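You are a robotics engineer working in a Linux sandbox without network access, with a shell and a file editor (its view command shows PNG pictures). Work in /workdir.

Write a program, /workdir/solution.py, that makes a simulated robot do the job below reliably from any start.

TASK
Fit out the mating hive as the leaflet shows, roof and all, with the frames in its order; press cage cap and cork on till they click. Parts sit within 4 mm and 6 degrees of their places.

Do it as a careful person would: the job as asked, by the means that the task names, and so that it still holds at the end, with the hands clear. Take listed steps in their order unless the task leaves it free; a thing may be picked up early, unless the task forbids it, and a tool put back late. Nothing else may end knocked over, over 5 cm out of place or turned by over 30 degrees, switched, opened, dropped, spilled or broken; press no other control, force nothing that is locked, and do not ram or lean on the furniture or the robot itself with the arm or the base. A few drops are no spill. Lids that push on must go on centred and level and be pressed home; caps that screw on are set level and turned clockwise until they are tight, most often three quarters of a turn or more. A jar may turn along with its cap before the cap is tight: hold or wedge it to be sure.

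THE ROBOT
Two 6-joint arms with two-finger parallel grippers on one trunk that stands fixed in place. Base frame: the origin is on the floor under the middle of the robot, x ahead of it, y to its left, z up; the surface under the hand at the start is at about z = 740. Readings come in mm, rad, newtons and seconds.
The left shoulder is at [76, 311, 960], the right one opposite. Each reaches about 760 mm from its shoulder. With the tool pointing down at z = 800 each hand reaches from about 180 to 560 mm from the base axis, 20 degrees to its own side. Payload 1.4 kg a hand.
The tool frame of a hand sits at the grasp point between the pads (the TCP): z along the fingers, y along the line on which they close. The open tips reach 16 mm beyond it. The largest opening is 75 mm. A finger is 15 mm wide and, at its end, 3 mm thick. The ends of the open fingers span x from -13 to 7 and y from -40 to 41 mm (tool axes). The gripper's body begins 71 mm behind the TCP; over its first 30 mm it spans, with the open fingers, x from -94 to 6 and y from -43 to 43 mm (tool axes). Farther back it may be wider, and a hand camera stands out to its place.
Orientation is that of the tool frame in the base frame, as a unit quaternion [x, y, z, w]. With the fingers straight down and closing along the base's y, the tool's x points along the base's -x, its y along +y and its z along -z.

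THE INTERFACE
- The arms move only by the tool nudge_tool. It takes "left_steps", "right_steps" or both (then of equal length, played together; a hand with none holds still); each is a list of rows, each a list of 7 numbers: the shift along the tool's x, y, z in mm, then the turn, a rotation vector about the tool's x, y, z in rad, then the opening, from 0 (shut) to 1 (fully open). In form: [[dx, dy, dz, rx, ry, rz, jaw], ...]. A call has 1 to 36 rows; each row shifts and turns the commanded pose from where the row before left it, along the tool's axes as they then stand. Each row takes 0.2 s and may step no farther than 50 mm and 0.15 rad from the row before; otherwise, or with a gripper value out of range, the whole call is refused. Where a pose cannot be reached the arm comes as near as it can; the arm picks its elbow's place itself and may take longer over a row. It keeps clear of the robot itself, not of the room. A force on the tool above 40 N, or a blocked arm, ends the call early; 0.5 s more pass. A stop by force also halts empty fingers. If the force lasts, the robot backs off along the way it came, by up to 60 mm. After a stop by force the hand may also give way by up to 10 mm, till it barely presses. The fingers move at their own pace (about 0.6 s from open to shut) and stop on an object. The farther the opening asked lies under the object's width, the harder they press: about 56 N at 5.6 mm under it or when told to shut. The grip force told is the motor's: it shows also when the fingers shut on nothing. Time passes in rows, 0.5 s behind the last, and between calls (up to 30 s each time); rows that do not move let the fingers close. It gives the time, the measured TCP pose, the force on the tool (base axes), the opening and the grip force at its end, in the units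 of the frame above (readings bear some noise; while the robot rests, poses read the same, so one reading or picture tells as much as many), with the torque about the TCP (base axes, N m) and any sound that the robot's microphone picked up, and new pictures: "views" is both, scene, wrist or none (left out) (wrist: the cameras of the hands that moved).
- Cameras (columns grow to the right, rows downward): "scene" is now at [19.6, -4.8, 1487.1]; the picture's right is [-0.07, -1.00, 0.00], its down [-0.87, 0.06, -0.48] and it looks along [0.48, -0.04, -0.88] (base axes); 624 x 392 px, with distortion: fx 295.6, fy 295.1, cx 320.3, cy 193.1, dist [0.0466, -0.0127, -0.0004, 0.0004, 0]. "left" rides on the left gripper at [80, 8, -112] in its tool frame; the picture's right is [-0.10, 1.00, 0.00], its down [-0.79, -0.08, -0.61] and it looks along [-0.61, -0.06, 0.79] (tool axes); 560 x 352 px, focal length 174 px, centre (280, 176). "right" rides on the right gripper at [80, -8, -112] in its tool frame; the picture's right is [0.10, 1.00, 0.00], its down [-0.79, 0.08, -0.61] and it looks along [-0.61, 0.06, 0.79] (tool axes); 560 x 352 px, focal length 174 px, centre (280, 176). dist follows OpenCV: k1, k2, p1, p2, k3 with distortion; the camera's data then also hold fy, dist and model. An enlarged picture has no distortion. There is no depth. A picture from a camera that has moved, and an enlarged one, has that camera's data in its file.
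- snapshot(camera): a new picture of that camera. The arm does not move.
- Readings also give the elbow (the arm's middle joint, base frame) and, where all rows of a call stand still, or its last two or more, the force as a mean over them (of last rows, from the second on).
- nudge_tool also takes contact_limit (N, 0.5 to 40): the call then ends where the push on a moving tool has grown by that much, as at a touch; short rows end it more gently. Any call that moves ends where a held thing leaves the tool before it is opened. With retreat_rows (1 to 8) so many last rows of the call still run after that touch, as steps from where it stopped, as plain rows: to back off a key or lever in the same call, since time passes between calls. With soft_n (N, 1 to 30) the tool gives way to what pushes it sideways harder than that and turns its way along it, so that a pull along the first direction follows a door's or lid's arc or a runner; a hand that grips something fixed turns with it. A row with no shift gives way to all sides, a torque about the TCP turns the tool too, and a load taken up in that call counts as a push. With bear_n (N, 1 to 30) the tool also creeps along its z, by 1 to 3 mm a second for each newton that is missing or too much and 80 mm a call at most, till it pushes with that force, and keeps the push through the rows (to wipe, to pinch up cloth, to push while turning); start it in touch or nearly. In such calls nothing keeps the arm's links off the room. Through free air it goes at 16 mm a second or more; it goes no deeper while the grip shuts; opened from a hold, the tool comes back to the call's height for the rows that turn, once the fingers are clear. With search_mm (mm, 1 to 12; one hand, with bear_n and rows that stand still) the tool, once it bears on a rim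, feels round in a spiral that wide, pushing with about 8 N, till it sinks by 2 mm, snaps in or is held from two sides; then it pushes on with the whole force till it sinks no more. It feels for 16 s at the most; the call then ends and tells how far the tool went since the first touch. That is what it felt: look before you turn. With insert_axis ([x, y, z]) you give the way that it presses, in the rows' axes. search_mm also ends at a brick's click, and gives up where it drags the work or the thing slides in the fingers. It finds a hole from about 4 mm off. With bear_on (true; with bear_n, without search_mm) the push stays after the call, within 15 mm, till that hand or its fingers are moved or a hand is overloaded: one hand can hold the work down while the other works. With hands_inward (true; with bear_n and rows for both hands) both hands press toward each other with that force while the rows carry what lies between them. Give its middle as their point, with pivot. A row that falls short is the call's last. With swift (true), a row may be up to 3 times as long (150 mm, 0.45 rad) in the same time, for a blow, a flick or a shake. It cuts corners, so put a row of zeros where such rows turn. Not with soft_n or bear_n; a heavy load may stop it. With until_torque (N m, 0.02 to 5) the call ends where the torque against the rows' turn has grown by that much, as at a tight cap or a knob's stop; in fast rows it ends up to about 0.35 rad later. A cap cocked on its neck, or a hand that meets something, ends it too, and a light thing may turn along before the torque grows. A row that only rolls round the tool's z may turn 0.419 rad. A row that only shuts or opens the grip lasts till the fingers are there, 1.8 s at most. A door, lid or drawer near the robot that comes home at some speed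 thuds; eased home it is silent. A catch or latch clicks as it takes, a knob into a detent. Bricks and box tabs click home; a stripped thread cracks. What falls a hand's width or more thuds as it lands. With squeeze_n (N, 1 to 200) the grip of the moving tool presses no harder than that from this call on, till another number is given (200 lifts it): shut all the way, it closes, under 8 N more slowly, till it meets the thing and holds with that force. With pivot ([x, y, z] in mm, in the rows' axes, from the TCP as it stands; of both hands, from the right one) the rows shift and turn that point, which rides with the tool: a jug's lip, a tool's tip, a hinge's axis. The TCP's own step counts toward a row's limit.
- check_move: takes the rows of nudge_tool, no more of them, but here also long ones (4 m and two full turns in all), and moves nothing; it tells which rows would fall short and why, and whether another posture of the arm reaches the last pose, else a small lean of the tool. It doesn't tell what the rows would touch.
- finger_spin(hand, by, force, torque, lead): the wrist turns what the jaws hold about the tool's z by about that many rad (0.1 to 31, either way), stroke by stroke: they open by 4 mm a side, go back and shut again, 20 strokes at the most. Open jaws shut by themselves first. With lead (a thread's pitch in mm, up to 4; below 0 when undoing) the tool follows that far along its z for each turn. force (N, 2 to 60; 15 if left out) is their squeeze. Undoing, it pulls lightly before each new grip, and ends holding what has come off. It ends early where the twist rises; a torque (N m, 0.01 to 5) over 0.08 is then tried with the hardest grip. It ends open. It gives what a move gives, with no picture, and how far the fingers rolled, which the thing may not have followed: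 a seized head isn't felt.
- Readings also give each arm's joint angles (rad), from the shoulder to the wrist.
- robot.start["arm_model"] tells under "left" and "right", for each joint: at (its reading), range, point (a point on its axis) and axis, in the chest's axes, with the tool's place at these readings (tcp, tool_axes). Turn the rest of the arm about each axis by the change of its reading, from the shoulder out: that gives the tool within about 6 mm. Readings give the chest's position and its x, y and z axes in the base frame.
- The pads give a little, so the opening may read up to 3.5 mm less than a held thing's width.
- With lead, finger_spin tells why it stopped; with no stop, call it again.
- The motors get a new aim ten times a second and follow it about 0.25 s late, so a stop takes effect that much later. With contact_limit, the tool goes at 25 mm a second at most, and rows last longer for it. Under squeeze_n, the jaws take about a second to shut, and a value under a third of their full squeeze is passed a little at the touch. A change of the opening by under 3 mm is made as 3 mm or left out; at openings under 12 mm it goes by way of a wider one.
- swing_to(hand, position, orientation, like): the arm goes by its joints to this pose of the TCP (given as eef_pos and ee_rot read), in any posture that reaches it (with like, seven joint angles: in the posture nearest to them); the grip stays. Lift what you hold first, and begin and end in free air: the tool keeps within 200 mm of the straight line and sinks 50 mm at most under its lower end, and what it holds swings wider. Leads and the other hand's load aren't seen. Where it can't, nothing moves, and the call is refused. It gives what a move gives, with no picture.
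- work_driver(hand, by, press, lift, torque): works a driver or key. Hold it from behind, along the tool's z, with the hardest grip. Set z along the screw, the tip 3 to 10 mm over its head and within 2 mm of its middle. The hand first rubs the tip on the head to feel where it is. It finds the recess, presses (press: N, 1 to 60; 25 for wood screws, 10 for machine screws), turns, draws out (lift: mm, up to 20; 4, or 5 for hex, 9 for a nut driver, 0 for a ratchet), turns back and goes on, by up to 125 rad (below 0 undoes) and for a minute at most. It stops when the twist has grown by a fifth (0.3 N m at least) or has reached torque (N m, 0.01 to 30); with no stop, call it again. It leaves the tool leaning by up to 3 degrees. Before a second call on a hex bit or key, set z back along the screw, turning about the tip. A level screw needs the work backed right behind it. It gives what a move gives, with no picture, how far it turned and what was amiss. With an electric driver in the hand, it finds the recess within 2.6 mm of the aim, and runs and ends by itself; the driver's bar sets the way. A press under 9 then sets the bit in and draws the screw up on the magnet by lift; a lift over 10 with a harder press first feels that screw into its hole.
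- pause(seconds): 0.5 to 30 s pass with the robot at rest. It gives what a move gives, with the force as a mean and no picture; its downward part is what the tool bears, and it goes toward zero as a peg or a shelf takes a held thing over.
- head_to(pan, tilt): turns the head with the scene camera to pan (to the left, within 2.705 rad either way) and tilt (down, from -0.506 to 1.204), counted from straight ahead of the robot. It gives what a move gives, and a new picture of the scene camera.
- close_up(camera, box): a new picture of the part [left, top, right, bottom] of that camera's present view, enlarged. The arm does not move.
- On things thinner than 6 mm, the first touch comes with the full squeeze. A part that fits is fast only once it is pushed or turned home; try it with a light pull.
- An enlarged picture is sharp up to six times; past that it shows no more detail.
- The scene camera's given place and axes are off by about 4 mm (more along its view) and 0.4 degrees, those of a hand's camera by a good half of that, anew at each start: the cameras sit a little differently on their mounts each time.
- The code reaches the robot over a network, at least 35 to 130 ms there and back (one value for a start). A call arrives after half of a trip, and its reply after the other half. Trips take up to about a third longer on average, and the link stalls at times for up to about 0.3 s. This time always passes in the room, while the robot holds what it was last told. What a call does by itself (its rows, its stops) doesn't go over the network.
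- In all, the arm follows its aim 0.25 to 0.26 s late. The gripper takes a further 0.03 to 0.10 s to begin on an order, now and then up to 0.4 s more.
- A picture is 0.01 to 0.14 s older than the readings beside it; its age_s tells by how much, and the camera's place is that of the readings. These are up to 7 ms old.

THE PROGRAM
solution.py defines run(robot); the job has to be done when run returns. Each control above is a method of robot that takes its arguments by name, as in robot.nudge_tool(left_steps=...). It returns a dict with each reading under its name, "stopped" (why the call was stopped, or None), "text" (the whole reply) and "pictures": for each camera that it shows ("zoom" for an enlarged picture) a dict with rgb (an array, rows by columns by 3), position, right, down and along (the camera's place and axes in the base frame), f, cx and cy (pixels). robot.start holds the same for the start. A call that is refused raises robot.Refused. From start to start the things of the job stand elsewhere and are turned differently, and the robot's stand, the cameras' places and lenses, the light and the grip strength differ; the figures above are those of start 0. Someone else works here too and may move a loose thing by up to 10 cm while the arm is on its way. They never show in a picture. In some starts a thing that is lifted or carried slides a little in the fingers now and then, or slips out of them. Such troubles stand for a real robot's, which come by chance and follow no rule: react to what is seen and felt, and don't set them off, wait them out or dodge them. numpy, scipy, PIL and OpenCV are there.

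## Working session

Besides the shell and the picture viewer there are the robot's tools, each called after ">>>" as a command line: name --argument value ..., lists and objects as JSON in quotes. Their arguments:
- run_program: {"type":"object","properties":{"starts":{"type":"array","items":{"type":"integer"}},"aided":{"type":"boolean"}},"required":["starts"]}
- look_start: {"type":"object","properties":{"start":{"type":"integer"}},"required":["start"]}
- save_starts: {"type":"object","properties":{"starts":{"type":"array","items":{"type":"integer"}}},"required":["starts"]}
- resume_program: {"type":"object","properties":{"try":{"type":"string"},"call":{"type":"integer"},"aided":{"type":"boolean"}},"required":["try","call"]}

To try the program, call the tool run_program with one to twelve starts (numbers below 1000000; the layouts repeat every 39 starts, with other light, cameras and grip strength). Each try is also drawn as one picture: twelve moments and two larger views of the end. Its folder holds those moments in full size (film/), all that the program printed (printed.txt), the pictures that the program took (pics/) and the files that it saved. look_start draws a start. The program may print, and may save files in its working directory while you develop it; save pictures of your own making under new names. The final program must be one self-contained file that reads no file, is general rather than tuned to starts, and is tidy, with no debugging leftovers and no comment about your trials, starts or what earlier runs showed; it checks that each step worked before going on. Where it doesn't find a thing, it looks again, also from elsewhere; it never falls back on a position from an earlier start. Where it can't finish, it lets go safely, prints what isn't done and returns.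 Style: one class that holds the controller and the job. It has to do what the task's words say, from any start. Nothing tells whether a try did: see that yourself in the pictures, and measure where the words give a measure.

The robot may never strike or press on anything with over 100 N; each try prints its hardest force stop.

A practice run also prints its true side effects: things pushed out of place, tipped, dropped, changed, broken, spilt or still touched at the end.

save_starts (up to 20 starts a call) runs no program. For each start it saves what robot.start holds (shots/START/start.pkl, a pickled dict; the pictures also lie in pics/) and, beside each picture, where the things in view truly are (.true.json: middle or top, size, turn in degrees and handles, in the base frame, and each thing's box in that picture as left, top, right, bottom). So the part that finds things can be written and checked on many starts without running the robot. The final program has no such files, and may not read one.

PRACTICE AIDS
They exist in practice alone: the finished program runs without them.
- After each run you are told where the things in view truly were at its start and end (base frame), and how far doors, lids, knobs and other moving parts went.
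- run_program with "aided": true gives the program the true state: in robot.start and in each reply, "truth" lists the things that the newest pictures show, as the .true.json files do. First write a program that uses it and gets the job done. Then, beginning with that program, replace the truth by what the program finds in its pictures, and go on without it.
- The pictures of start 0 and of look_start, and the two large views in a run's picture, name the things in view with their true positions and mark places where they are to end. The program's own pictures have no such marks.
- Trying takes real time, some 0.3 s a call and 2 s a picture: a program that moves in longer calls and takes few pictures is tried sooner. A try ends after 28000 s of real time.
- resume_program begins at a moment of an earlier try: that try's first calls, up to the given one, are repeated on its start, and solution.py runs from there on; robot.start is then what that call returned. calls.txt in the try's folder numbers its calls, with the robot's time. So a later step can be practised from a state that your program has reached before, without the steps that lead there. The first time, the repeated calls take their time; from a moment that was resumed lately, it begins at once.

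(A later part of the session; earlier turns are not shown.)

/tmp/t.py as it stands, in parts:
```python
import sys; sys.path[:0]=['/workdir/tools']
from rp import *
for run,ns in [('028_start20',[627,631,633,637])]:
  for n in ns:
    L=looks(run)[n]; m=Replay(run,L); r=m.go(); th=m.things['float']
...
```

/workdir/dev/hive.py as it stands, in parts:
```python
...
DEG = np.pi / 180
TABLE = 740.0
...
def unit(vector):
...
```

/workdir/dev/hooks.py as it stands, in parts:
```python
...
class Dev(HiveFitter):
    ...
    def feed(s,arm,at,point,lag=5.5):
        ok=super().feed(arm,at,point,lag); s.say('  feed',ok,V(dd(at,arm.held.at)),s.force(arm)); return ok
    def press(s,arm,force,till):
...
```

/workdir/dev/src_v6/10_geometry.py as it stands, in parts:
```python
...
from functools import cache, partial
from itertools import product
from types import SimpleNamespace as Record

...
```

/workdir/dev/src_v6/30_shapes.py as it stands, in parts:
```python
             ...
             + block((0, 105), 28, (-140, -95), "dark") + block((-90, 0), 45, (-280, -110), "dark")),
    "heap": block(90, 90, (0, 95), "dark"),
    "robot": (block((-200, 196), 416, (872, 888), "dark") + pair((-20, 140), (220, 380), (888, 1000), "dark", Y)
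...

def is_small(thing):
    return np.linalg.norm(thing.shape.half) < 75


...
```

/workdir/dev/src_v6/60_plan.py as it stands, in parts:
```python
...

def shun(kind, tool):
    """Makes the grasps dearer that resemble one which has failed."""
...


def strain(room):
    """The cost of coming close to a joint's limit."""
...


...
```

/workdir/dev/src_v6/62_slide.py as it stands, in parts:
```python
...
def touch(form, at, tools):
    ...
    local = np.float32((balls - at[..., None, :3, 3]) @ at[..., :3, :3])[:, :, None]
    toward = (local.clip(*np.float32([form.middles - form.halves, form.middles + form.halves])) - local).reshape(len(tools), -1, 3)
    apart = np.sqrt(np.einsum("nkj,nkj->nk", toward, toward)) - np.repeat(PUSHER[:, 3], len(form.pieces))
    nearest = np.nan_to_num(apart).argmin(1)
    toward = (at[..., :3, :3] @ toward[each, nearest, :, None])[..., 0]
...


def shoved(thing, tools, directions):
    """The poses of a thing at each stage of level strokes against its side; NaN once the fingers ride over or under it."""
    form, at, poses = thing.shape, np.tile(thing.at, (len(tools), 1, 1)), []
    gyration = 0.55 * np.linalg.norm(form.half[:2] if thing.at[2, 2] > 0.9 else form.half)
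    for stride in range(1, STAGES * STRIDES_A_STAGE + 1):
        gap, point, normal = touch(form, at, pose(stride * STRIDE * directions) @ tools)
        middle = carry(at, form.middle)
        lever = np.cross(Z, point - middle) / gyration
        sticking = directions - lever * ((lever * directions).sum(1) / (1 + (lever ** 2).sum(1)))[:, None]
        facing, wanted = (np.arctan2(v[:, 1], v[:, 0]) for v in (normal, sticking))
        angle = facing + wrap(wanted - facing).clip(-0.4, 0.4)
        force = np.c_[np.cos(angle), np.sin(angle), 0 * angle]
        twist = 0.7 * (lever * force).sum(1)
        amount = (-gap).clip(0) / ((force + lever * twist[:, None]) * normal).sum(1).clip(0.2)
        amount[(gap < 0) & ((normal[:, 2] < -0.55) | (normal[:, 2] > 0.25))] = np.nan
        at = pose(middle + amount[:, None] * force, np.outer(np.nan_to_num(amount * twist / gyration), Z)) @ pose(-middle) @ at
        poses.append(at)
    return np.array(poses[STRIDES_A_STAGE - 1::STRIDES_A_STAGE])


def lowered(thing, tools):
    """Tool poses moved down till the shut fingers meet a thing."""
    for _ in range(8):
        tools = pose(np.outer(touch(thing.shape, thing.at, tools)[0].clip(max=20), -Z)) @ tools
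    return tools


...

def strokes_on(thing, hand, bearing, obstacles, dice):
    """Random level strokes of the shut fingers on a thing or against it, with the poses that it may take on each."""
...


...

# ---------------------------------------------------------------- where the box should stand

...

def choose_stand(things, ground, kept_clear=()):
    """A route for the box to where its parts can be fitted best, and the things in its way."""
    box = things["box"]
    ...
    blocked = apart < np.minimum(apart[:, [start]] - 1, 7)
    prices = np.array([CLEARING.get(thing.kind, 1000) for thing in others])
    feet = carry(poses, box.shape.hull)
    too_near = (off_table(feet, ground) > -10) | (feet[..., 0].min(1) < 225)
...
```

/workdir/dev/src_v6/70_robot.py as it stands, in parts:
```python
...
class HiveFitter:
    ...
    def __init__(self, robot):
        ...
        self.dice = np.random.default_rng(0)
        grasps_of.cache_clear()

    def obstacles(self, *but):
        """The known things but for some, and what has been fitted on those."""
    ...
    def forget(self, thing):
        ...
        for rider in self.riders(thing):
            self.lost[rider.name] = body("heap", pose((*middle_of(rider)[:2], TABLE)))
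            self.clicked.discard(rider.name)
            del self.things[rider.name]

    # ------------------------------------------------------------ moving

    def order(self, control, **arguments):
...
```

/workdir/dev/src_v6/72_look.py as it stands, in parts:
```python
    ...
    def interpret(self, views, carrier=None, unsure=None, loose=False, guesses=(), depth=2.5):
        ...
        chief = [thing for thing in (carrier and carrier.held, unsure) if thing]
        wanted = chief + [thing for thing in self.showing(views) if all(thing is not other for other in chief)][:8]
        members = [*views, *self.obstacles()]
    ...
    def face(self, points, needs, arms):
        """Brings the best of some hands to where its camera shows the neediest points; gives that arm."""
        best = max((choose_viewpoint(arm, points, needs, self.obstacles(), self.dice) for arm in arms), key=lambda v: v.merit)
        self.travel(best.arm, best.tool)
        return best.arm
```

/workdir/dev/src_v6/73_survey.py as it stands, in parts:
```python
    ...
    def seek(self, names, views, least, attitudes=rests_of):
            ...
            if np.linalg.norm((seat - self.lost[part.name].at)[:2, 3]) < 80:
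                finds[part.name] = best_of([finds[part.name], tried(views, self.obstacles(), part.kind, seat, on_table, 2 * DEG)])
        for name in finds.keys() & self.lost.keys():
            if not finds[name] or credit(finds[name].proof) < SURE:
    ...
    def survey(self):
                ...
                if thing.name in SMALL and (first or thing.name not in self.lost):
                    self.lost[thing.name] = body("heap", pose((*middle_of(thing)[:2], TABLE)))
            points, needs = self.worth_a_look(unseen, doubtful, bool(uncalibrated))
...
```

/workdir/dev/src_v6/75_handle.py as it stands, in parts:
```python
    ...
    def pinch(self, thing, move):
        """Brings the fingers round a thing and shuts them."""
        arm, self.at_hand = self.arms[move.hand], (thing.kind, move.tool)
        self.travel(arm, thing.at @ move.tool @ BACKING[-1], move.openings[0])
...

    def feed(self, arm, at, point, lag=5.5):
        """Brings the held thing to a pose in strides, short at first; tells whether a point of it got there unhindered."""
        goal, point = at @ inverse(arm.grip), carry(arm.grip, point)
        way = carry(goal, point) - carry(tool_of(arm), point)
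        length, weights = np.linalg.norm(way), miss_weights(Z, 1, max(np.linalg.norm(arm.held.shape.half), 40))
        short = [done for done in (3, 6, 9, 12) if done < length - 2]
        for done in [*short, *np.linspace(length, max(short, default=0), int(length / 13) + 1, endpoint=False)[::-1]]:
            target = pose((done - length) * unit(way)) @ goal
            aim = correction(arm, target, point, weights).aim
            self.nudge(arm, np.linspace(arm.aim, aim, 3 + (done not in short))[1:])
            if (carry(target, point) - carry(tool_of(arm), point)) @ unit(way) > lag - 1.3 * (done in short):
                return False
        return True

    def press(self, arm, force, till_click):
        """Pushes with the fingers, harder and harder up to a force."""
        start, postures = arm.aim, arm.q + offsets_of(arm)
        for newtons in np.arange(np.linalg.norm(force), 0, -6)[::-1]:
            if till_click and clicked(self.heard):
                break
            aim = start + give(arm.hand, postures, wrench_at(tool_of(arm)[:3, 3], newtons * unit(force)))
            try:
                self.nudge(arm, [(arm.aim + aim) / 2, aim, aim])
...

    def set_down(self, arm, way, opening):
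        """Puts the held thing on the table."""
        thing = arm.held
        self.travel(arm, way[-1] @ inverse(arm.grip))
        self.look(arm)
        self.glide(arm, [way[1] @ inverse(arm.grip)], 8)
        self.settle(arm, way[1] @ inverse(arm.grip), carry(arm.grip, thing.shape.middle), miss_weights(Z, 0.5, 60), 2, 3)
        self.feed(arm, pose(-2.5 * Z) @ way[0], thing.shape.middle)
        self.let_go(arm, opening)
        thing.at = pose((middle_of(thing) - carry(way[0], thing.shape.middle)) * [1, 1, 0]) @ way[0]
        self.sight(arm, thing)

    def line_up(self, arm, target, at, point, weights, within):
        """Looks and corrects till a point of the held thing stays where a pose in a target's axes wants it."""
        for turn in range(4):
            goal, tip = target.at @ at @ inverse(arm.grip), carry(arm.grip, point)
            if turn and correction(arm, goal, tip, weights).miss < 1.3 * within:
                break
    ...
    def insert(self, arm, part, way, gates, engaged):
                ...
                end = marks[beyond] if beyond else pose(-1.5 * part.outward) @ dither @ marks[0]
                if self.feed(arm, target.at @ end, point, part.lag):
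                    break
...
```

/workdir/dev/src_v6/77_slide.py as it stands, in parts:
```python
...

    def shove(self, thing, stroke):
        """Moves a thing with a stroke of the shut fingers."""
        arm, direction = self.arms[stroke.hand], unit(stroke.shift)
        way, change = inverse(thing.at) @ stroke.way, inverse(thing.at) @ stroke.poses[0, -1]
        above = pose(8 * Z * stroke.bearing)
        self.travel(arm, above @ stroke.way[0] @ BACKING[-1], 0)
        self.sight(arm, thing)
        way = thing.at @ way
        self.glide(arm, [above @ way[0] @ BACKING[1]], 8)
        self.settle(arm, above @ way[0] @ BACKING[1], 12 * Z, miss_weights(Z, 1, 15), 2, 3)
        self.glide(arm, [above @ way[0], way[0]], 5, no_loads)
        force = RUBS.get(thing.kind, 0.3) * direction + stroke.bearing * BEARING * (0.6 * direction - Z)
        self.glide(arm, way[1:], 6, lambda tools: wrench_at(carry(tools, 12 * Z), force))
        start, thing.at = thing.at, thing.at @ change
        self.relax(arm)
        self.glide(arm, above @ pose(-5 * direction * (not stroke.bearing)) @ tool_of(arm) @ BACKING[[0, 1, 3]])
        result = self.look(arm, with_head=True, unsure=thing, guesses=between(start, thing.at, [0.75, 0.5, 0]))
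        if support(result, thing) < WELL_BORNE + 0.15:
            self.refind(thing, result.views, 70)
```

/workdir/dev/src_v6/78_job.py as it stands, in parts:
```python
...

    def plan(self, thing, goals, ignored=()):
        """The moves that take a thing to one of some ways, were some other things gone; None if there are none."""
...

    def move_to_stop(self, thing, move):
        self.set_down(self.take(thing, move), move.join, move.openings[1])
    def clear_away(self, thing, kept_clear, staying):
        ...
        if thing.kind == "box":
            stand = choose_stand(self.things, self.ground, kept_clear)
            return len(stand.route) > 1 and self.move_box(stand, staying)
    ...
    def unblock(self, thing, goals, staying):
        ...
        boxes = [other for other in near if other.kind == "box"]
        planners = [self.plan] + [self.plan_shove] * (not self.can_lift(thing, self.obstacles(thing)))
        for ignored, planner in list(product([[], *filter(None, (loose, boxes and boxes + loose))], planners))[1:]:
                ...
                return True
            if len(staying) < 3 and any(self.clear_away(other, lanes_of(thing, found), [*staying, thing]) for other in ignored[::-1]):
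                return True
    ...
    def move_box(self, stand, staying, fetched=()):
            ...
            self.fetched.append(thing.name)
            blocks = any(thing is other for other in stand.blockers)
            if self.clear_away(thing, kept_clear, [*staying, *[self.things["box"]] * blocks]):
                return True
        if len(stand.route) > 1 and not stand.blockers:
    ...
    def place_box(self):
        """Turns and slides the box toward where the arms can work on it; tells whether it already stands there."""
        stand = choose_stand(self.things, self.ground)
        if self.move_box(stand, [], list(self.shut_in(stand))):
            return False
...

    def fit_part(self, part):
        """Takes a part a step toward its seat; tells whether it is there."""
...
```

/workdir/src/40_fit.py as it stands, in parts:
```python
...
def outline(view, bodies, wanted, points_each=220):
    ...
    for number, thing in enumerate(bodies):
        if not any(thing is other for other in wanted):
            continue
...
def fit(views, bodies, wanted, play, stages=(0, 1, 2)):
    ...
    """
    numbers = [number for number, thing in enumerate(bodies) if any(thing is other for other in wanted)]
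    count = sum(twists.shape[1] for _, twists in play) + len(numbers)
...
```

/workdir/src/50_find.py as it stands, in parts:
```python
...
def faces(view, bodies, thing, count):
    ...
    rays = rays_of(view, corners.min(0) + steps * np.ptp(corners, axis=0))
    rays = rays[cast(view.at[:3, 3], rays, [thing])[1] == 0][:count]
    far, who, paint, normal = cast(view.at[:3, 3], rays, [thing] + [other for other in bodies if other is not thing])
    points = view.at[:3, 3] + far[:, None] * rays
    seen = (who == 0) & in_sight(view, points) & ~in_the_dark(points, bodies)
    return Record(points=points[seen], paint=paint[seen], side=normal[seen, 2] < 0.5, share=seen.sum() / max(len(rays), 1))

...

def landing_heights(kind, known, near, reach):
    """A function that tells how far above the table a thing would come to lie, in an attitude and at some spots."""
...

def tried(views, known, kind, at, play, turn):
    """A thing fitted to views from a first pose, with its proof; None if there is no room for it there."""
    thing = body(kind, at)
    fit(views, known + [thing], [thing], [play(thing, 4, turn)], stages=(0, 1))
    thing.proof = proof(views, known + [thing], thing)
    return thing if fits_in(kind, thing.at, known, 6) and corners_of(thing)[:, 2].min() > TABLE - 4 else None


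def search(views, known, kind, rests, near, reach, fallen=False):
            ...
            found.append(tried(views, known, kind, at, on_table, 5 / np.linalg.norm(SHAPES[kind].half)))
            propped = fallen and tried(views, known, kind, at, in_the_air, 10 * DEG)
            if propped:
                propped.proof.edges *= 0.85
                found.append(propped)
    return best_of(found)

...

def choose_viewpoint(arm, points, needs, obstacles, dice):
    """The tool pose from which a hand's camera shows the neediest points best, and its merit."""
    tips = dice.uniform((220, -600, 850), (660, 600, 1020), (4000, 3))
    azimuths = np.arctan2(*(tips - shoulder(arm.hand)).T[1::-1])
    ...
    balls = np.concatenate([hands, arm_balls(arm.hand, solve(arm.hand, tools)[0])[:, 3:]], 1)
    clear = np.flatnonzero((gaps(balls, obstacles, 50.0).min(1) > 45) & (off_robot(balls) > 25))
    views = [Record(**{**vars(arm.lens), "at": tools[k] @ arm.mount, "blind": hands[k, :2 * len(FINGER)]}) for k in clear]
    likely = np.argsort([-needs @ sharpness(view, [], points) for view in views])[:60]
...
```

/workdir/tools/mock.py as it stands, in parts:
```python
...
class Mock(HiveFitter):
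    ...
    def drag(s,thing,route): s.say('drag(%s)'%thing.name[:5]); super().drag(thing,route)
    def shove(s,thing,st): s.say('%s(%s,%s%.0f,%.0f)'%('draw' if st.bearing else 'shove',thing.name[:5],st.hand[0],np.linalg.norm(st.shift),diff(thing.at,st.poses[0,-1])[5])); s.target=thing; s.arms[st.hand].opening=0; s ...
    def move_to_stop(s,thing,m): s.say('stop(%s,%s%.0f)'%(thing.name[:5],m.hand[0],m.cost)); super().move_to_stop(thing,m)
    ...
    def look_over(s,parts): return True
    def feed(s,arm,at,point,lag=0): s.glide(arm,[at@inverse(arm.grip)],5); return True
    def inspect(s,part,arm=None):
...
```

```bash
cd /workdir; cat > /tmp/e.py <<'E'
import sys; sys.path[:0]=['/workdir/tools','/workdir']; from ed import *
sub('50_find.py','''    rays = rays[cast(view.at[:3, 3], rays, [thing])[1] == 0][:count]
''','''    far, who, _, _ = cast(view.at[:3, 3], rays, [thing])
    rays = rays[(who == 0) & ~in_the_dark(view.at[:3, 3] + far[:, None] * rays, bodies)][:count]
''')
sub('50_find.py',' & in_sight(view, points) & ~in_the_dark(points, bodies)\n',' & in_sight(view, points)\n')
sub('73_survey.py','''                finds[part.name] = best_of([finds[part.name], tried(views, self.obstacles(), part.kind, seat, on_table, 2 * DEG)])
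''','''                seated = tried(views, self.obstacles(), part.kind, seat, on_table, 2 * DEG, 1.4)
                finds[part.name] = best_of([finds[part.name], seated])
''')
sub('50_find.py','''def tried(views, known, kind, at, play, turn):
    """A thing fitted to views from a first pose, with its proof; None if there is no room for it there."""''','''def tried(views, known, kind, at, play, turn, likelihood=1.0):
    """A thing fitted to views from a first pose, with its proof; None if there is no room for it there."""''')
sub('50_find.py','''    thing.proof = proof(views, known + [thing], thing)
    return thing if''','''    thing.proof = proof(views, known + [thing], thing)
    thing.proof.edges *= likelihood
    return thing if''')
sub('50_find.py','''            propped = fallen and tried(views, known, kind, at, in_the_air, 10 * DEG)
            if propped:
                propped.proof.edges *= 0.85
                found.append(propped)
''','''            found.append(fallen and tried(views, known, kind, at, in_the_air, 10 * DEG, 0.85))
''')
# feed and set_down
cut('75_handle.py','    def feed(','    def press(','''    def feed(self, arm, at, point, lag=5.5):
        """Brings the held thing to a pose, in short strides at first; gives how far a point of it has stayed behind."""
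        goal, point = at @ inverse(arm.grip), carry(arm.grip, point)
        way = carry(goal, point) - carry(tool_of(arm), point)
        length, weights = np.linalg.norm(way), miss_weights(Z, 1, max(np.linalg.norm(arm.held.shape.half), 40))

        def behind(target):
            return (carry(target, point) - carry(tool_of(arm), point)) @ unit(way)

        for done in [*(done for done in (3, 6, 9, 12) if done < length - 2), length]:
            target = pose((done - length) * unit(way)) @ goal
            if behind(target) > 14:
                self.glide(arm, [pose(-4 * unit(way)) @ target], 8, no_loads)
            for _ in range(2 * int(behind(target) < 16)):
                self.nudge(arm, np.linspace(arm.aim, correction(arm, target, point, weights).aim, 3)[1:])
                if behind(target) < lag - 1.3:
                    break
            else:
                break
        return behind(goal)

''')
cut('75_handle.py','    def set_down(','    def line_up(','''    def set_down(self, arm, way, opening):
        """Puts the held thing on the table, or back where it was."""
        thing = arm.held
        self.travel(arm, way[-1] @ inverse(arm.grip))
        for attempt in range(3):
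            if attempt:
                self.relax(arm)
                self.glide(arm, [way[-1] @ inverse(arm.grip)], 8, no_loads)
            self.look(arm, with_head=bool(attempt))
            self.settle(arm, way[-1] @ inverse(arm.grip), carry(arm.grip, thing.shape.middle), miss_weights(Z, 0.3, 60), 2.5, 3)
            if self.feed(arm, pose(-2.5 * Z) @ way[0], thing.shape.middle) < 11:
                break
        self.let_go(arm, opening)
        thing.at = pose((middle_of(thing) - carry(way[0], thing.shape.middle)) * [1, 1, 0]) @ way[0]
        self.sight(arm, thing)

''')
sub('75_handle.py','if self.feed(arm, target.at @ end, point, part.lag):','if self.feed(arm, target.at @ end, point, part.lag) < part.lag:')
# heaps
sub('30_shapes.py','"heap": block(90, 90, (0, 95), "dark"),','"heap": block(90, 90, (-300, 0), "dark"),')
sub('50_find.py','''def landing_heights(''','''def heap_of(thing, known):
    """The room that a lost thing may take up, lying on the table or on known bodies."""
    ground = heights_at(middle_of(thing)[:2] + list(product(range(-60, 61, 20), repeat=2)), known).max()
    return body("heap", pose((*middle_of(thing)[:2], ground + min(2 * np.linalg.norm(thing.shape.half), 90))))


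def landing_heights(''')
sub('70_robot.py','''            self.lost[rider.name] = body("heap", pose((*middle_of(rider)[:2], TABLE)))
            self.clicked.discard(rider.name)
            del self.things[rider.name]
''','''            del self.things[rider.name]
            self.lost[rider.name] = heap_of(rider, self.obstacles())
            self.clicked.discard(rider.name)
''')
sub('73_survey.py','body("heap", pose((*middle_of(thing)[:2], TABLE)))','heap_of(thing, self.obstacles())')
sub('50_find.py','def choose_viewpoint(arm, points, needs, obstacles, dice):','def choose_viewpoint(arm, points, needs, obstacles, heaps, dice):')
sub('50_find.py','(660, 600, 1020), (4000, 3))','(660, 600, 1040), (4000, 3))')
sub('50_find.py','''    clear = np.flatnonzero((gaps(balls, obstacles, 50.0).min(1) > 45) & (off_robot(balls) > 25))
''','''    clear = np.flatnonzero((gaps(balls, obstacles, 50.0).min(1) > 45) & (gaps(balls, heaps).min(1) > 10) & (off_robot(balls) > 25))
''')
sub('72_look.py','''        best = max((choose_viewpoint(arm, points, needs, self.obstacles(), self.dice) for arm in arms), key=lambda v: v.merit)
''','''        options = [choose_viewpoint(arm, points, needs, self.obstacles(), self.lost.values(), self.dice) for arm in arms]
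        best = max(options, key=lambda option: option.merit)
''')
# blockers
sub('62_slide.py','''def choose_stand(things, ground, kept_clear=()):
    """A route for the box to where its parts can be fitted best, and the things in its way."""''','''def choose_stand(things, ground, staying, kept_clear=()):
    """A route for the box to where its parts can be fitted best, and the things in its way; some things can't give way."""''')
sub('62_slide.py','''    prices = np.array([CLEARING.get(thing.kind, 1000) for thing in others])
''','''    prices = np.array([1000 if among(thing, staying) else CLEARING.get(thing.kind, 1000) for thing in others])
''')
sub('30_shapes.py','''def is_small(thing):''','''def among(thing, others):
    return any(thing is other for other in others)


def is_small(thing):''')
sub('40_fit.py','if not any(thing is other for other in wanted):','if not among(thing, wanted):')
sub('40_fit.py','if any(thing is other for other in wanted)]','if among(thing, wanted)]')
sub('72_look.py','if all(thing is not other for other in chief)]','if not among(thing, chief)]')
sub('78_job.py','stand = choose_stand(self.things, self.ground, kept_clear)','stand = choose_stand(self.things, self.ground, staying, kept_clear)')
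sub('78_job.py','''            blocks = any(thing is other for other in stand.blockers)
            if self.clear_away(thing, kept_clear, [*staying, *[self.things["box"]] * blocks]):
''','''            if self.clear_away(thing, kept_clear, staying and [*staying, self.things["box"]]):
''')
cut('78_job.py','''        stand = choose_stand(self.things, self.ground)
''','    def fit_part(','''        stuck = []
        while len(stuck) < 4:
            stand = choose_stand(self.things, self.ground, stuck)
            if self.move_box(stand, [], [] if stuck else list(self.shut_in(stand))):
                return False
            if not stand.blockers:
                break
            stuck += stand.blockers
        return True

''')
sub('/workdir/dev/hooks.py',"s.say('  feed',ok,V(","s.say('  feed','%.1f'%ok,V(")
sub('/workdir/tools/mock.py',"s.glide(arm,[at@inverse(arm.grip)],5); return True","s.glide(arm,[at@inverse(arm.grip)],5); return 0")
E
python3 /tmp/e.py; python3 build.py; cd tools; export OMP_NUM_THREADS=1; python3 /tmp/t.py; QUIET=1 python3 mock.py 9 2>&1 | cut -c1-600; cat all.sh; cat data.py | head -60
```

```text
627 0.59 (np.float64(0.6461017535660056), 78) (array([ 1.08, -1.23, -0.  ]), array([-0.,  0., -0.])) namespace(edges=np.float64(0.46979487318457597), colour=np.float64(0.4562293456742099), share=np.float64(1.0))
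631 0.55 (np.float64(0.5899733733089089), 111) (array([ 1.21, -1.  , -0.  ]), array([ 0., -0.,  0.])) namespace(edges=np.float64(0.41294552486573816), colour=np.float64(0.5521336434671921), share=np.float64(1.0))
633 0.45 (np.float64(0.683565979535754), 15) (array([ 1.12, -2.05, -0.  ]), array([ 0., -0., -0.])) namespace(edges=np.float64(0.4525676975333325), colour=np.float64(0.3642203928850459), share=np.float64(1.0))
637 0.56 (np.float64(0.6487020502341444), 53) (array([ 0.94, -1.8 , -0.  ]), array([-0.  ,  0.  , -0.01])) namespace(edges=np.float64(0.4858109983587968), colour=np.float64(0.41552842242586174), share=np.float64(1.0))
9 7s sim0 looks0 stop(cork,r17) EDGE FAIL(the right arm finds no way)
#!/bin/bash
# all.sh script out starts...
export OMP_NUM_THREADS=1; s=$1; o=$2; shift 2; rm -f $o
echo "$@" | tr ' ' '\n' | xargs -P 2 -I{} sh -c "QUIET=1 python3 /workdir/tools/$s {} >> $o 2>&1"
sort -n $o -o $o
import sys; sys.path[:0]=['/workdir/dev','/workdir/tools']
import pickle,glob,json,time,os
import hive
from hive import *
from mont import mont
np.set_printoptions(precision=2,suppress=True,linewidth=170)
KIND={'hive box':'box','mouse guard':'guard','frame feeder':'feeder','feeder float':'float','queen cage':'cage','cage cap':'cap','feed cork':'cork','hive roof':'roof','frame rack':'rack'}
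def true_body(t):
    k=KIND.get(t['name'],t['name'])
    if k not in SHAPES: return None
    S=SHAPES[k]; R=spin(Z,t['yaw']*DEG)@spin(X,t['tilt']*DEG if k=='guard' else 0)
    at=pose(t['centre'])@R@pose(-S.middle)
    if k=='leaflet': return body(k,pose(np.r_[t['centre'][:2],740])@spin(Z,t['yaw']*DEG)@pose([0,-3.5,0],[-26.8*DEG,0,0]))
    if t['tilt']==0: at[2,3]=t['foot_top_z'][0]
    elif k=='guard' and t['tilt']==60: at[2,3]-=carry(at,S.hull)[:,2].min()-740
    return body(k,at)
def true_bodies(lists):
    out=[]
    for L in lists:
        for t in L or []:
            b=true_body(t)
            if b is None: continue
            if any(o.kind==b.kind and (b.kind!='brood frame' or np.linalg.norm(o.at[:3,3]-b.at[:3,3])<15) for o in out): continue
            if any(o.kind==b.kind for o in out): b.name+=' 2'
            out.append(b)
    return out
def shots_truth(s): return [json.load(open(f))['things'] for f in glob.glob(f'/workdir/shots/{s%39}/pics/*.true.json')]
def load_pic(f):
    p={k:(np.array(v) if isinstance(v,list) else v) for k,v in json.load(open(f[:-4]+'.json')).items()}; p['rgb']=cv2.imread(f)[...,::-1].copy(); return p
SETS={int(d.split('start')[1]):d for d in sorted(glob.glob('/workdir/runs/010_*')+glob.glob('/workdir/runs/013_*'))}
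def load(s):
    d=SETS[s]; f=d+'/data.pkl'; D=pickle.load(open(f,'rb')) if os.path.exists(f) else dict(wrist=[],scene=dict(truth=[]))
    D['mosaic']=stitch([load_pic(d+'/pics/%03d_zoom.png'%k) for k in range(4,10)])
    D['bodies']=true_bodies([D['scene']['truth']]+shots_truth(s)+[w[2]['truth'] for w in D['wrist']]+[D.get('leaf',{}).get('truth')])
    return D
def read(r,h):
    return pose(r[h+'_eef_pos'],Rotation.from_quat(r[h+'_ee_rot']).as_rotvec())
def diff(A,B): return np.r_[B[:3,3]-A[:3,3],turn_of(B@inverse(A))/DEG]
def draw(v,bodies,wanted=None,k=1,col=(255,255,0),crop=None):
    im=cv2.resize(v.image[...,::-1].clip(0,255).astype(np.uint8),None,fx=k,fy=k,interpolation=cv2.INTER_CUBIC)
    if not bodies: return im
    px=(outline(v,bodies,wanted or bodies,300).pixels+0.5)*k-0.5
    for u in px.round().astype(int): im[u[1]:u[1]+1,u[0]:u[0]+1]=col
    if crop and len(px):
        lo=np.maximum(px.min(0)-crop,0).astype(int); hi=(px.max(0)+crop).astype(int); im=im[lo[1]:hi[1],lo[0]:hi[0]]
    return im
FLAT=lambda b,s=3,a=1.5:freedoms(pose(b.at[:3,3]),[s,s,0,0,0,a*DEG])
def fitted_views(s,D=None):
    D=D or load(s); HF=pickle.load(open('/workdir/dev/headfit.pkl','rb')); WF=pickle.load(open('/workdir/dev/wristfit.pkl','rb'))
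    B=[body(k,at,n) for k,n,at in HF[s][1]]; V=[view_of(D['mosaic'],HF[s][0])]; V[0].cam='scene'
    for (h,T,r),w in zip(D['wrist'],WF[s] if s!=12 else []):
        V.append(view_of(r['pictures'][h],w[3],carry_balls(w[2],hand_balls(h,75))+[0,0,0,3])); V[-1].cam=h
    for v in V: v.table=balance(v,TABLE_TONE)
    return B,V
def rays_of(v,px): return unit(np.c_[(px-v.centre)/v.f,np.ones(len(px))])@v.at[:3,:3].T

def layout(s):
    B=true_bodies(shots_truth(s)) if s not in SETS else load(s)['bodies']
    W={b.name.replace('brood frame 2','second brood frame'):b for b in B}
    for n,b in W.items(): b.name=n
```

```bash
cd /workdir/tools; export OMP_NUM_THREADS=1; cat top.py | head -30; cat > /tmp/t.py <<'E'
import sys; sys.path[:0]=['/workdir/tools']
from data import *
from top import top
ims=[]
for k in [0,1,4,28,5,10,13,21,16,11,9,6]:
    W=layouts()[k]; g=W['guard']; m=middle_of(g)
    print(k,m.round(0),'yaw %.0f'%(heading(g.at)/DEG),[ (h,round(np.linalg.norm((m-shoulder(h))[:2])),round(wrap(heading(g.at)-np.pi/2-np.arctan2(*(shoulder(h)-m)[1::-1]))/DEG)) for h in HANDS])
    ims.append(top(W.values(),k=.36,title=str(k)))
mont(ims,'/tmp/m.png',3)
E
python3 /tmp/t.py
```

```text
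from data import *
def top(things,extra=(),balls=(),k=.7,title=''):
    im=np.full((int(760*k),int(1400*k),3),235,np.uint8); P=lambda p:np.c_[(700-p[:,1])*k,(860-p[:,0])*k].round().astype(np.int32)
    col={'yellow':(60,190,210),'wood':(130,180,210),'ply':(150,190,215),'oak':(90,130,170),'dark':(50,60,80),'green':(60,140,40),'white':(255,255,255),'red':(30,30,220),'steel':(150,150,150),'zinc':(160,150,140),'paper':(250,250,250),'lemon':(0,240,240),'orange':(0,130,250),'brown':(30,60,100),'cork':(120,160,200),'comb':(30,80,120),'table':(200,200,255),'black':(0,0,0)}
    names=list(COLOURS); items=[(carry(t.at,p.corners),col[names[p.paint]]) for t in [*things,*extra] for p in t.shape.pieces]
    for c,co in sorted(items,key=lambda e:e[0][:,2].max()):
        h=cv2.convexHull(P(c)); cv2.fillConvexPoly(im,h,co); cv2.polylines(im,[h],True,(0,0,0),1)
    for b in np.reshape(balls,(-1,4)): cv2.circle(im,tuple(map(int,P(b[None])[0])),max(1,int(b[3]*k)),(255,0,0),1)
    for h in HANDS:
        for r in (520,690): cv2.circle(im,tuple(map(int,P(shoulder(h)[None])[0])),int(r*k),(180,180,180),1)
    cv2.putText(im,title,(5,15),0,.5,(0,0,0)); return im
0 [760. 351. 746.] yaw -179 [('left', 702, -93), ('right', 956, -132)]
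1 [734.  44. 746.] yaw 78 [('left', 721, -171), ('right', 757, 141)]
4 [770. 388. 746.] yaw 135 [('left', 715, -142), ('right', 989, -179)]
28 [798. 279. 746.] yaw 7 [('left', 738, 99), ('right', 938, 59)]
5 [541. 258. 746.] yaw 106 [('left', 483, -159), ('right', 737, 147)]
10 [428. 351. 746.] yaw 104 [('left', 371, -174), ('right', 748, 133)]
13 [533. 321. 746.] yaw 85 [('left', 473, 172), ('right', 781, 122)]
21 [667. 252. 746.] yaw -83 [('left', 609, 12), ('right', 820, -35)]
16 [651. 102. 746.] yaw -51 [('left', 623, 58), ('right', 715, 5)]
11 [567.  98. 746.] yaw -167 [('left', 546, -55), ('right', 645, -115)]
9 [516. 478. 760.] yaw -114 [('left', 490, -45), ('right', 902, -84)]
6 [739.   1. 746.] yaw -24 [('left', 742, 90), ('right', 743, 42)]
```

View /tmp/m.png

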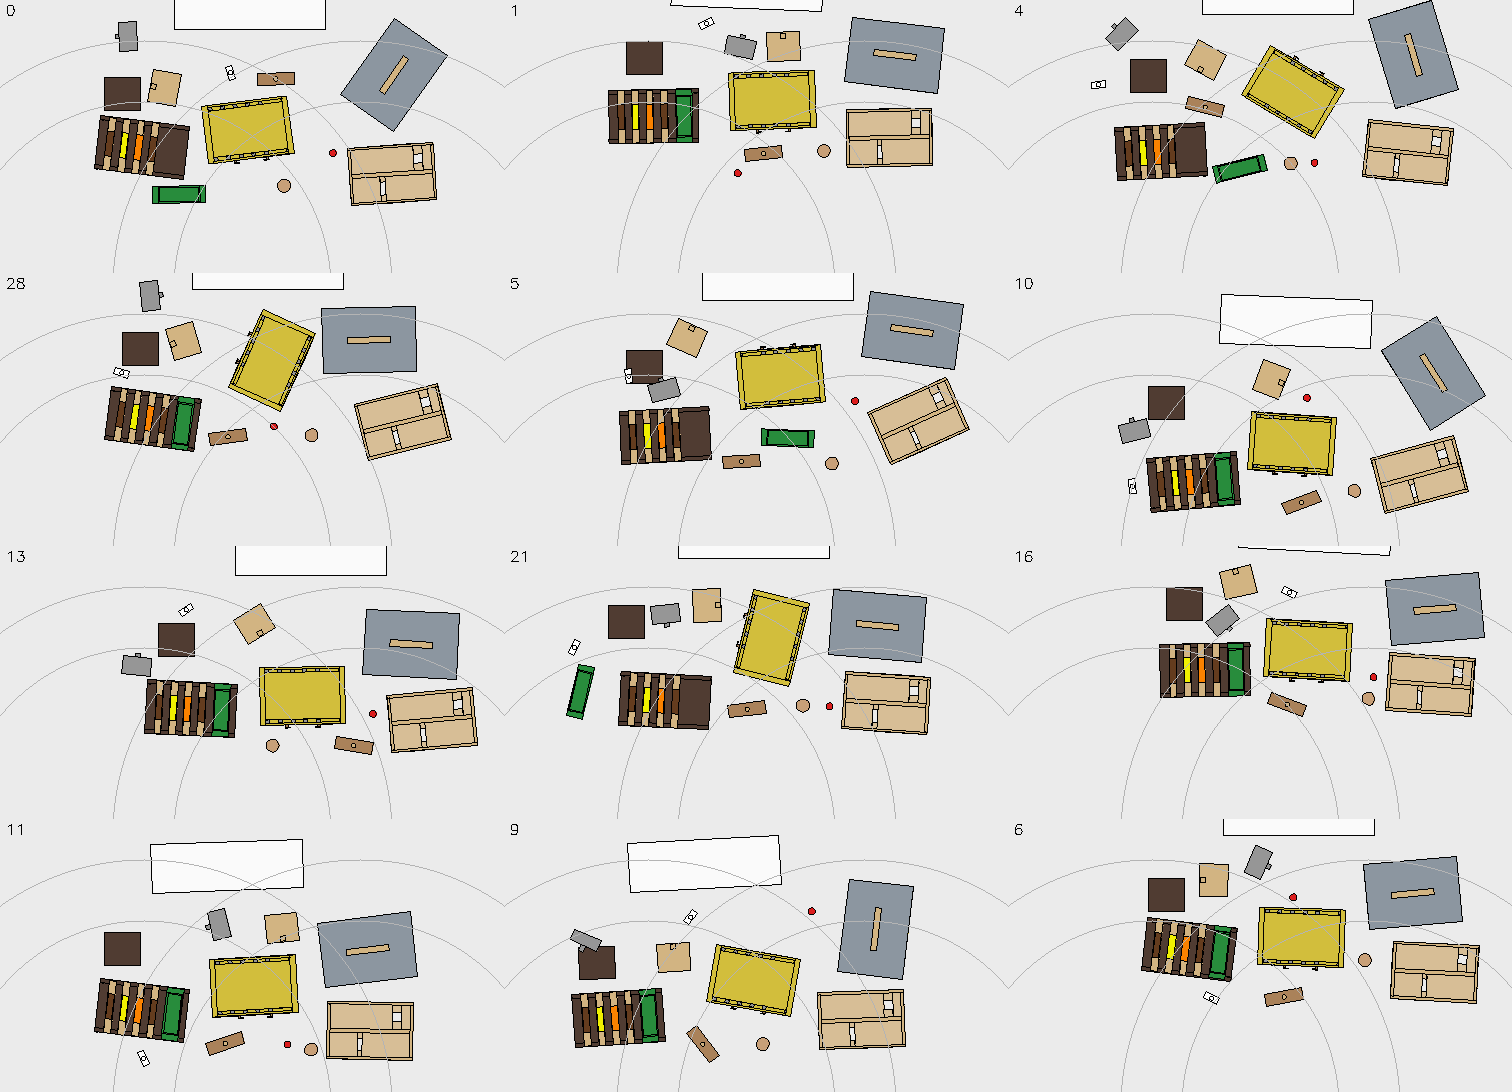

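```bash
cd /workdir; cat > /tmp/e.py <<'E'
import sys; sys.path[:0]=['/workdir/tools','/workdir']; from ed import *
sub('10_geometry.py','from itertools import product\n','from heapq import heappop, heappush\nfrom itertools import product\n')
cut('62_slide.py','def shoved(','def lowered(','''def shoved(thing, tools, directions):
    """The poses of a thing at each stage of level strokes against its side; NaN once the fingers ride over or under it."""
    form, at, poses = thing.shape, np.tile(thing.at, (len(tools), 1, 1)), []
    gyration, tools = 0.55 * np.linalg.norm(form.half[:2] if thing.at[2, 2] > 0.9 else form.half), tools.copy()
    for _ in range(STAGES * STRIDES_A_STAGE):
        tools[:, :3, 3] += STRIDE * directions
        some = np.flatnonzero(np.isfinite(at[:, 0, 3]))
        gap, point, normal = touch(form, at[some], tools[some])
        some, gap, point, normal = (column[gap < 0] for column in (some, gap, point, normal))
        middle = carry(at[some], form.middle)
        lever = np.cross(Z, point - middle) / gyration
        sticking = directions[some] - lever * ((lever * directions[some]).sum(1) / (1 + (lever ** 2).sum(1)))[:, None]
        facing, wanted = (np.arctan2(v[:, 1], v[:, 0]) for v in (normal, sticking))
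        angle = facing + wrap(wanted - facing).clip(-0.4, 0.4)
        force = np.c_[np.cos(angle), np.sin(angle), 0 * angle]
        twist = 0.7 * (lever * force).sum(1)
        amount = -gap / ((force + lever * twist[:, None]) * normal).sum(1).clip(0.2)
        at[some] = pose(middle + amount[:, None] * force, np.outer(amount * twist / gyration, Z)) @ pose(-middle) @ at[some]
        at[some[(normal[:, 2] < -0.55) | (normal[:, 2] > 0.25)]] = np.nan
        poses.append(at.copy())
    return np.array(poses[STRIDES_A_STAGE - 1::STRIDES_A_STAGE])


''')
sub('62_slide.py','nearest = np.nan_to_num(apart).argmin(1)','nearest = apart.argmin(1)')
sub('62_slide.py','''    toward = (local.clip(*np.float32([form.middles - form.halves, form.middles + form.halves])) - local).reshape(len(tools), -1, 3)
''','''    toward = local.clip(*np.float32([form.middles - form.halves, form.middles + form.halves])) - local
    toward = toward.reshape(len(tools), len(PUSHER) * len(form.pieces), 3)
''')
cut('62_slide.py','def strokes_on(','# ---------------------------------------------------------------- where the box','''def random_strokes(thing, bearing, dice):
    """Level strokes of the shut fingers on a thing or against it: tool poses, shifts, kinds, what each does, and its cost."""
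    corners, count = corners_of(thing), 20000
    tips = dice.uniform(corners.min(0) + [-20, -20, 4], corners.max(0) + [20, 20, 8], (count, 3))
    azimuths, tilts, rolls = dice.uniform((0, 0, -1.8), (2 * np.pi, 1, 1.8), (count, 3)).T
    tools = pose(tips, np.outer(azimuths, Z)) @ spin(Y, np.pi - 75 * DEG * tilts ** 0.6) @ spin(Z, rolls) @ pose(-14.5 * Z)
    tools = tools[np.abs(gaps(carry_balls(tools, PUSHER), [thing]).min(1) - 9) < 3]
    tools = lowered(thing, tools) if bearing else tools
    balls = carry_balls(pose(6 * Z * bearing) @ tools[:, None] @ BACKING, hand_balls("left", 0))
    clear = np.minimum(gaps(balls, [thing], 6.0).min((1, 2)) - 1, over_table(balls[:, 0]) - 6 * bearing)
    tools = np.repeat(tools[clear > 2][:4000 // len(thing.shape.pieces)], 2, axis=0)
    turns = dice.uniform(-1, 1, len(tools)) * (np.pi if bearing else 1.3)
    directions = unit((spin(Z, turns)[:, :3, :3] @ touch(thing.shape, thing.at, tools)[2][..., None])[..., 0] * [1, 1, 0])
    directions = carry(spin(Z, turns), X) if bearing else directions
    outcomes = np.array([(drawn if bearing else shoved)(thing, tools @ error, directions) for error in FINGER_ERRORS])
    stages, some = np.nonzero(np.abs(np.diff(outcomes[0], axis=0, prepend=[0 * tools + thing.at])).max((-1, -2)) > 0.05)
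    ends, lengths = outcomes[:, stages, some], STRIDE * STRIDES_A_STAGE * (stages + 1)
    spreads = np.linalg.norm(np.ptp(carry(ends, thing.shape.hull), axis=0), axis=-1).max(-1)
    columns = (tools[some], lengths[:, None] * directions[some], np.full(len(some), bearing), ends[0] @ inverse(thing.at),
               3 + 3 * bearing + lengths / 60 + spreads / 6)
    return [column[spreads < 40] for column in columns]


@cache
def strokes_of(kind, up):
    """Strokes for a thing that rests with one of its directions pointing up."""
    thing, dice = body(kind, resting(kind, unit(np.array(up)))), np.random.default_rng(0)
    thing.shape = shape([part for part in thing.shape.pieces if part.paint != PAINT["black"]])
    batches = [random_strokes(thing, bearing, dice) for bearing in [True] * 6 + [False] * 12 * (kind in SHOVABLE)]
    columns = [np.concatenate(column) for column in zip(*batches)]
    tools, shifts, bearing, changes, costs = (column[np.argsort(columns[-1])] for column in columns)
    return Record(kind=kind, rest=thing.at, tools=tools, shifts=shifts, bearing=bearing, changes=changes, costs=costs, alike=1)


def strokes_from(strokes, place, hand):
    """The numbers of the strokes that a hand reaches on a thing at a place, and what each costs there."""
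    wrists = strokes.tools[:, :3, 3] - strokes.tools[:, :3, :3] @ WRIST_TO_TCP
    some = np.flatnonzero(np.linalg.norm(wrists - carry(inverse(place), shoulder(hand)), axis=1) < 605)
    some = some[::len(some) // 25000 + 1]
    some = some[solve(hand, place @ strokes.tools[some])[1] > 0.04]
    rooms = np.min([solve(hand, place @ pose(k * strokes.shifts[some]) @ strokes.tools[some])[1] for k in (0, 1)], axis=0)
    return some[rooms > 0.04], (strokes.costs[some] + 10 * (0.25 - rooms).clip(0))[rooms > 0.04]


def clear_stroke(strokes, place, hand, numbers, obstacles):
    """The first of some strokes on a thing at a place that keeps clear of all else; None if none does."""
    shares = np.linspace(0, 1, 6)
    ways = place @ pose(shares[:, None] * strokes.shifts[numbers, None]) @ strokes.tools[numbers, None]
    tools = np.concatenate([ways, ways[:, :1] @ BACKING[2:], ways[:, -1:] @ BACKING[2:]], 1)
    postures, rooms = solve(hand, tools)
    links = arm_balls(hand, postures)[..., 4:, :]
    balls = np.concatenate([carry_balls(tools, hand_balls(hand, 0)), links], -2)
    margins = np.min([gaps(balls, obstacles, 8.0).min(-1), off_robot(balls) - 10, over_table(links) - 5, 150 * rooms], (0, 2))
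    for number, way in zip(numbers[margins > 5], ways[margins > 5]):
        poses = place @ between(pose(), strokes.changes[number], shares) @ strokes.rest
        apart = gaps(carry_balls(poses, filling(strokes.kind)), obstacles, 3.0).min(1)
        if apart.min() > apart[0] - 2:
            return Record(hand=hand, bearing=strokes.bearing[number], way=way, poses=poses, options=strokes,
                          tool=strokes.tools[number], place=place @ strokes.changes[number])
    return None


def choose_shoves(thing, priors, obstacles, ground):
    """Chains of strokes that each bring a thing to another place, the most promising first.

    priors tells what each grasp would cost each hand from then on.
    """
    strokes, grasps = strokes_of(thing.kind, tuple(thing.at[2, :3].round(2))), grasps_of(thing.kind)
    useful = [np.flatnonzero(row)[::row.sum() // 110 + 1] for row in np.isfinite(priors)]

    def cells_of(places):
        return np.round(places[..., :2, 3] / 25) @ [1e4, 100] + np.round(heading(places) / (24 * DEG)) % 15

    def hopes(places):
        lacks = [50 * (0.25 - solve(hand, places[:, None] @ strokes.rest @ grasps.tools[some])[1]).clip(0) + row[some]
                 for hand, some, row in zip(HANDS, useful, priors)]
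        return np.concatenate(lacks, 1).min(1) + ((off_table(places[:, None, :3, 3], ground) + 110).clip(0) / 15) ** 2

    place = pose(middle_of(thing) * [1, 1, 0], heading(thing.at @ inverse(strokes.rest)) * Z)
    queue, seen, chain, spent, trials = [], {cells_of(place)}, [], 0, 0
    while True:
        for hand in HANDS:
            numbers, costs = strokes_from(strokes, place, hand)
            numbers, costs = numbers[costs.argsort()], np.sort(costs)
            places = place @ strokes.changes[numbers]
            cells, firsts, which = np.unique(cells_of(places), return_index=True, return_inverse=True)
            for k, hope in enumerate(hopes(places[firsts])):
                some = np.flatnonzero(which == k)
                some, cost = some[::len(some) // 25 + 1], spent + costs[some].mean()
                heappush(queue, (cost + hope, cells[k], id(chain), hand, cost, chain, place, numbers[some]))
        stroke = None
        while not stroke:
            if not queue or trials > 1500:
                return
            _, cell, _, hand, spent, chain, place, numbers = heappop(queue)
            if cell not in seen:
                stroke, trials = clear_stroke(strokes, place, hand, numbers, obstacles), trials + 1
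        seen.add(cell)
        chain, place, trials = [*chain, stroke], stroke.place, trials + 12
        yield chain


def lanes_of(thing, actions):
    """Bodies that stand for the room which some strokes on a thing and some moves of it take up."""
    lanes = []
    for action in actions:
        if hasattr(action, "poses"):
            lanes += [body(thing.kind, at) for at in action.poses[1::2]] + [body("hand", at) for at in action.way[::-5]]
        else:
            lanes += [body("hand", way[k] @ action.tool) for way in (action.leave, action.join) for k in (0, -1)]
    return lanes


''')
cut('60_plan.py','def shun(','def strain(','''def shun(options, tool):
    """Makes the grasps or strokes dearer that resemble one which has failed."""
    offsets = inverse(tool) @ options.tools
    near = np.exp(-(turn_of(offsets) ** 2).sum(1) / 0.3 ** 2 - (offsets[:, :3, 3] ** 2).sum(1) / 15 ** 2)
    options.costs = options.costs + 3 * np.repeat(near.reshape(-1, options.alike).max(1), options.alike)


''')
sub('75_handle.py','(thing.kind, move.tool)','(grasps_of(thing.kind), move.tool)')
sub('70_robot.py','        grasps_of.cache_clear()\n','        grasps_of.cache_clear()\n        strokes_of.cache_clear()\n')
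cut('77_slide.py','    def shove(',None,'''    def shove(self, thing, stroke):
        """Moves a thing with a stroke of the shut fingers."""
        arm, self.at_hand = self.arms[stroke.hand], (stroke.options, stroke.tool)
        way, change = inverse(thing.at) @ stroke.way, inverse(stroke.poses[0]) @ stroke.poses[-1]
        above = pose(8 * Z * stroke.bearing)
        self.travel(arm, above @ stroke.way[0] @ BACKING[-1], 0)
        self.sight(arm, thing)
        way = thing.at @ way
        self.glide(arm, [above @ way[0] @ BACKING[1]], 8)
        self.settle(arm, above @ way[0] @ BACKING[1], 12 * Z, miss_weights(Z, 1, 15), 2, 3)
        self.glide(arm, [above @ way[0], way[0]], 5, no_loads)
        direction = unit((way[-1] - way[0])[:3, 3])
        force = RUBS.get(thing.kind, 0.3) * direction + stroke.bearing * BEARING * (0.6 * direction - Z)
        self.glide(arm, way[1:], 6, lambda tools: wrench_at(carry(tools, 12 * Z), force))
        start, thing.at = thing.at, thing.at @ change
        self.relax(arm)
        self.glide(arm, above @ pose(-5 * direction * (not stroke.bearing)) @ tool_of(arm) @ BACKING[[0, 1, 3]])
        result = self.look(arm, with_head=True, unsure=thing, guesses=between(start, thing.at, [0.75, 0.5, 0]))
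        if support(result, thing) < WELL_BORNE + 0.15:
            self.refind(thing, result.views, 70)
        if mismatch(thing.kind, thing.at, start) < mismatch(thing.kind, thing.at, start @ change):
            shun(*self.at_hand)
''')
cut('78_job.py','    def plan(self','    def move_to_stop(','''    def open_ways(self, thing, ways, ignored):
        loose = [other for other in self.obstacles(thing, *ignored) if other.kind in CLEARING and not other.base]
        return [way for way in ways if gaps(carry_balls(way, filling(thing.kind)), loose).min() > 0]

    def plan(self, thing, goals, ignored=()):
        """The moves that take a thing to one of some ways, were some other things gone; None if there are none."""
        obstacles, upright = self.obstacles(thing, *ignored), thing.at[2, :3] @ rests_of(thing.kind)[0][2, :3] > 0.9
        return choose_moves(grasps_of(thing.kind), lifting_way(thing.kind, thing.at, obstacles), self.open_ways(thing, goals, ignored),
                            partial(self.stops_for, thing, rests=1 if upright else 4), obstacles, self.ground)

    @staticmethod
    def can_lift(thing, obstacles):
        return bool(best_hold(grasps_of(thing.kind), lifting_way(thing.kind, thing.at, obstacles), obstacles))

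    def plan_shoves(self, thing, goals, ignored=()):
        """Strokes that bring a thing to where a hand can take it, and then the moves to its goals; None if there are none."""
        grasps, obstacles = grasps_of(thing.kind), self.obstacles(thing, *ignored)
        goals = [way for way in self.open_ways(thing, goals, ignored) if len(goals) > 1 or best_hold(grasps, way, obstacles)]
        if not goals or corners_of(thing)[:, 2].min() > TABLE + 3:
            return None
        priors = np.tile(np.where(np.isfinite(rough_costs(grasps, turned_about(thing))).any((0, 1)), DETOUR, np.inf), (2, 1))
        if len(goals) == 1:
            balls = carry_balls(goals[0][0] @ grasps.tools, hand_balls("left", grasps.widths + 9))
            suited = np.isfinite(rough_costs(grasps, goals)[0]) & (gaps(balls, obstacles).min(1) > 1)
            priors -= DETOUR * np.repeat(suited.reshape(2, -1, grasps.alike).any(2), grasps.alike, axis=1)
        chains = ((chain, body(thing.kind, chain[-1].poses[-1], thing.name))
                  for chain in choose_shoves(thing, priors + grasps.costs, obstacles, self.ground))
        for _, (chain, shoved_thing) in zip(range(8), (pair for pair in chains if self.can_lift(pair[1], obstacles))):
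            moves = self.plan(shoved_thing, goals, ignored)
            if moves:
                return chain + moves
        return None

''')
cut('78_job.py','        planners = [self.plan]','            if len(staying) < 3','''        planners = [self.plan, self.plan_shoves]
        for ignored, planner in list(product([[], *filter(None, (loose, boxes and boxes + loose))], planners))[1:]:
            found = planner(thing, goals, ignored)
            if not found:
                continue
            aside = [other for other in ignored if gaps(carry_balls(other.at, filling(other.kind)), lanes_of(thing, found)).min() > 5]
            for spared in [aside, *([other] for other in ignored)]:
                fewer = [other for other in ignored if not among(other, spared)]
                without = 0 < len(fewer) < len(ignored) and planner(thing, goals, fewer)
                ignored, found = (fewer, without) if without else (ignored, found)
            if not ignored:
                self.shove(thing, found[0])
                return True
''')
sub('/workdir/dev/hooks.py','st.poses[0,-1]','st.poses[-1]',0)
sub('/workdir/tools/mock.py',"np.linalg.norm(st.shift),diff(thing.at,st.poses[0,-1])[5]","np.linalg.norm((st.way[-1]-st.way[0])[:3,3]),diff(thing.at,st.poses[-1])[5]")
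E
python3 /tmp/e.py; python3 build.py; cd tools; export OMP_NUM_THREADS=1; cat > /tmp/t.py <<'E'
import sys; sys.path[:0]=['/workdir/tools']
from mock import *
import resource
for kind in ['guard','landing board','cork','roof']:
    t=time.time(); S=strokes_of(kind,tuple(rests_of(kind)[0][2,:3].round(2))); print(kind,len(S.tools),S.bearing.sum(),np.percentile(S.costs,[10,50,90]),'%.0fs'%(time.time()-t),resource.getrusage(0).ru_maxrss/1e3)
E
python3 /tmp/t.py
```

```text
guard 27291 12672 [4.3  6.33 8.  ] 17s 211.952
landing board 96696 88446 [6.33 7.   8.  ] 26s 255.184
cork 1350 1350 [6.33 7.17 8.  ] 3s 255.184
roof 90717 58590 [4.7  6.67 8.  ] 25s 314.42
```

```bash
cd /workdir/tools; export OMP_NUM_THREADS=1; cat > shv.py <<'E'
from mock import *
from top import top
def desc(ch): return ' '.join('%s%s%.0f/%.0f'%(a.hand[0],'D' if a.bearing else 'S',np.linalg.norm((a.way[-1]-a.way[0])[:3,3]),diff(a.poses[0],a.poses[-1])[5]) if hasattr(a,'poses') else 'move%s%.0f'%(a.hand[0],a.cost) for a in ch)
if __name__=='__main__':
  name=sys.argv[1]; ims=[]
  for k in map(int,sys.argv[2:]):
    m=Mock(k); g=m.things[name]; ign=[t for t in m.things.values() if t is not g and (t.kind in CLEARING or t.kind=='box')]
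    for t in ign: del m.things[t.name]
    m.things['box']=body('box',pose((400,-500,740)))
    goals=m.stops_for(g) if 0 else free_stops(g.kind,rests_of(g.kind)[0],m.obstacles(g),[],m.ground)
    t=time.time(); r=m.plan(g,goals) or m.plan_shoves(g,goals); print(k,'%.0fs'%(time.time()-t),r and desc(r),flush=True)
    ims.append(top(m.obstacles(),extra=[body(g.kind,a.poses[-1]) for a in r or [] if hasattr(a,'poses')],k=.36,title=str(k)))
  mont(ims,'/tmp/m.png',3)
E
python3 shv.py guard 0 1 4 28 5 10 13 21 6 2>&1 | tail -20
```

```text
0 20s lS40/18 movel16
1 20s rS40/-18 lS40/-3 lD40/-0 rS40/-10 lD120/-0 rS60/-30 mover11
4 20s lD20/-0 lD40/-0 lD60/-0 lS60/30 lS60/37 movel12
28 20s lD40/-0 lS40/-22 movel14
5 22s None
10 0s movel5
13 21s lD120/-0 movel6
21 0s movel8
6 0s mover6
```

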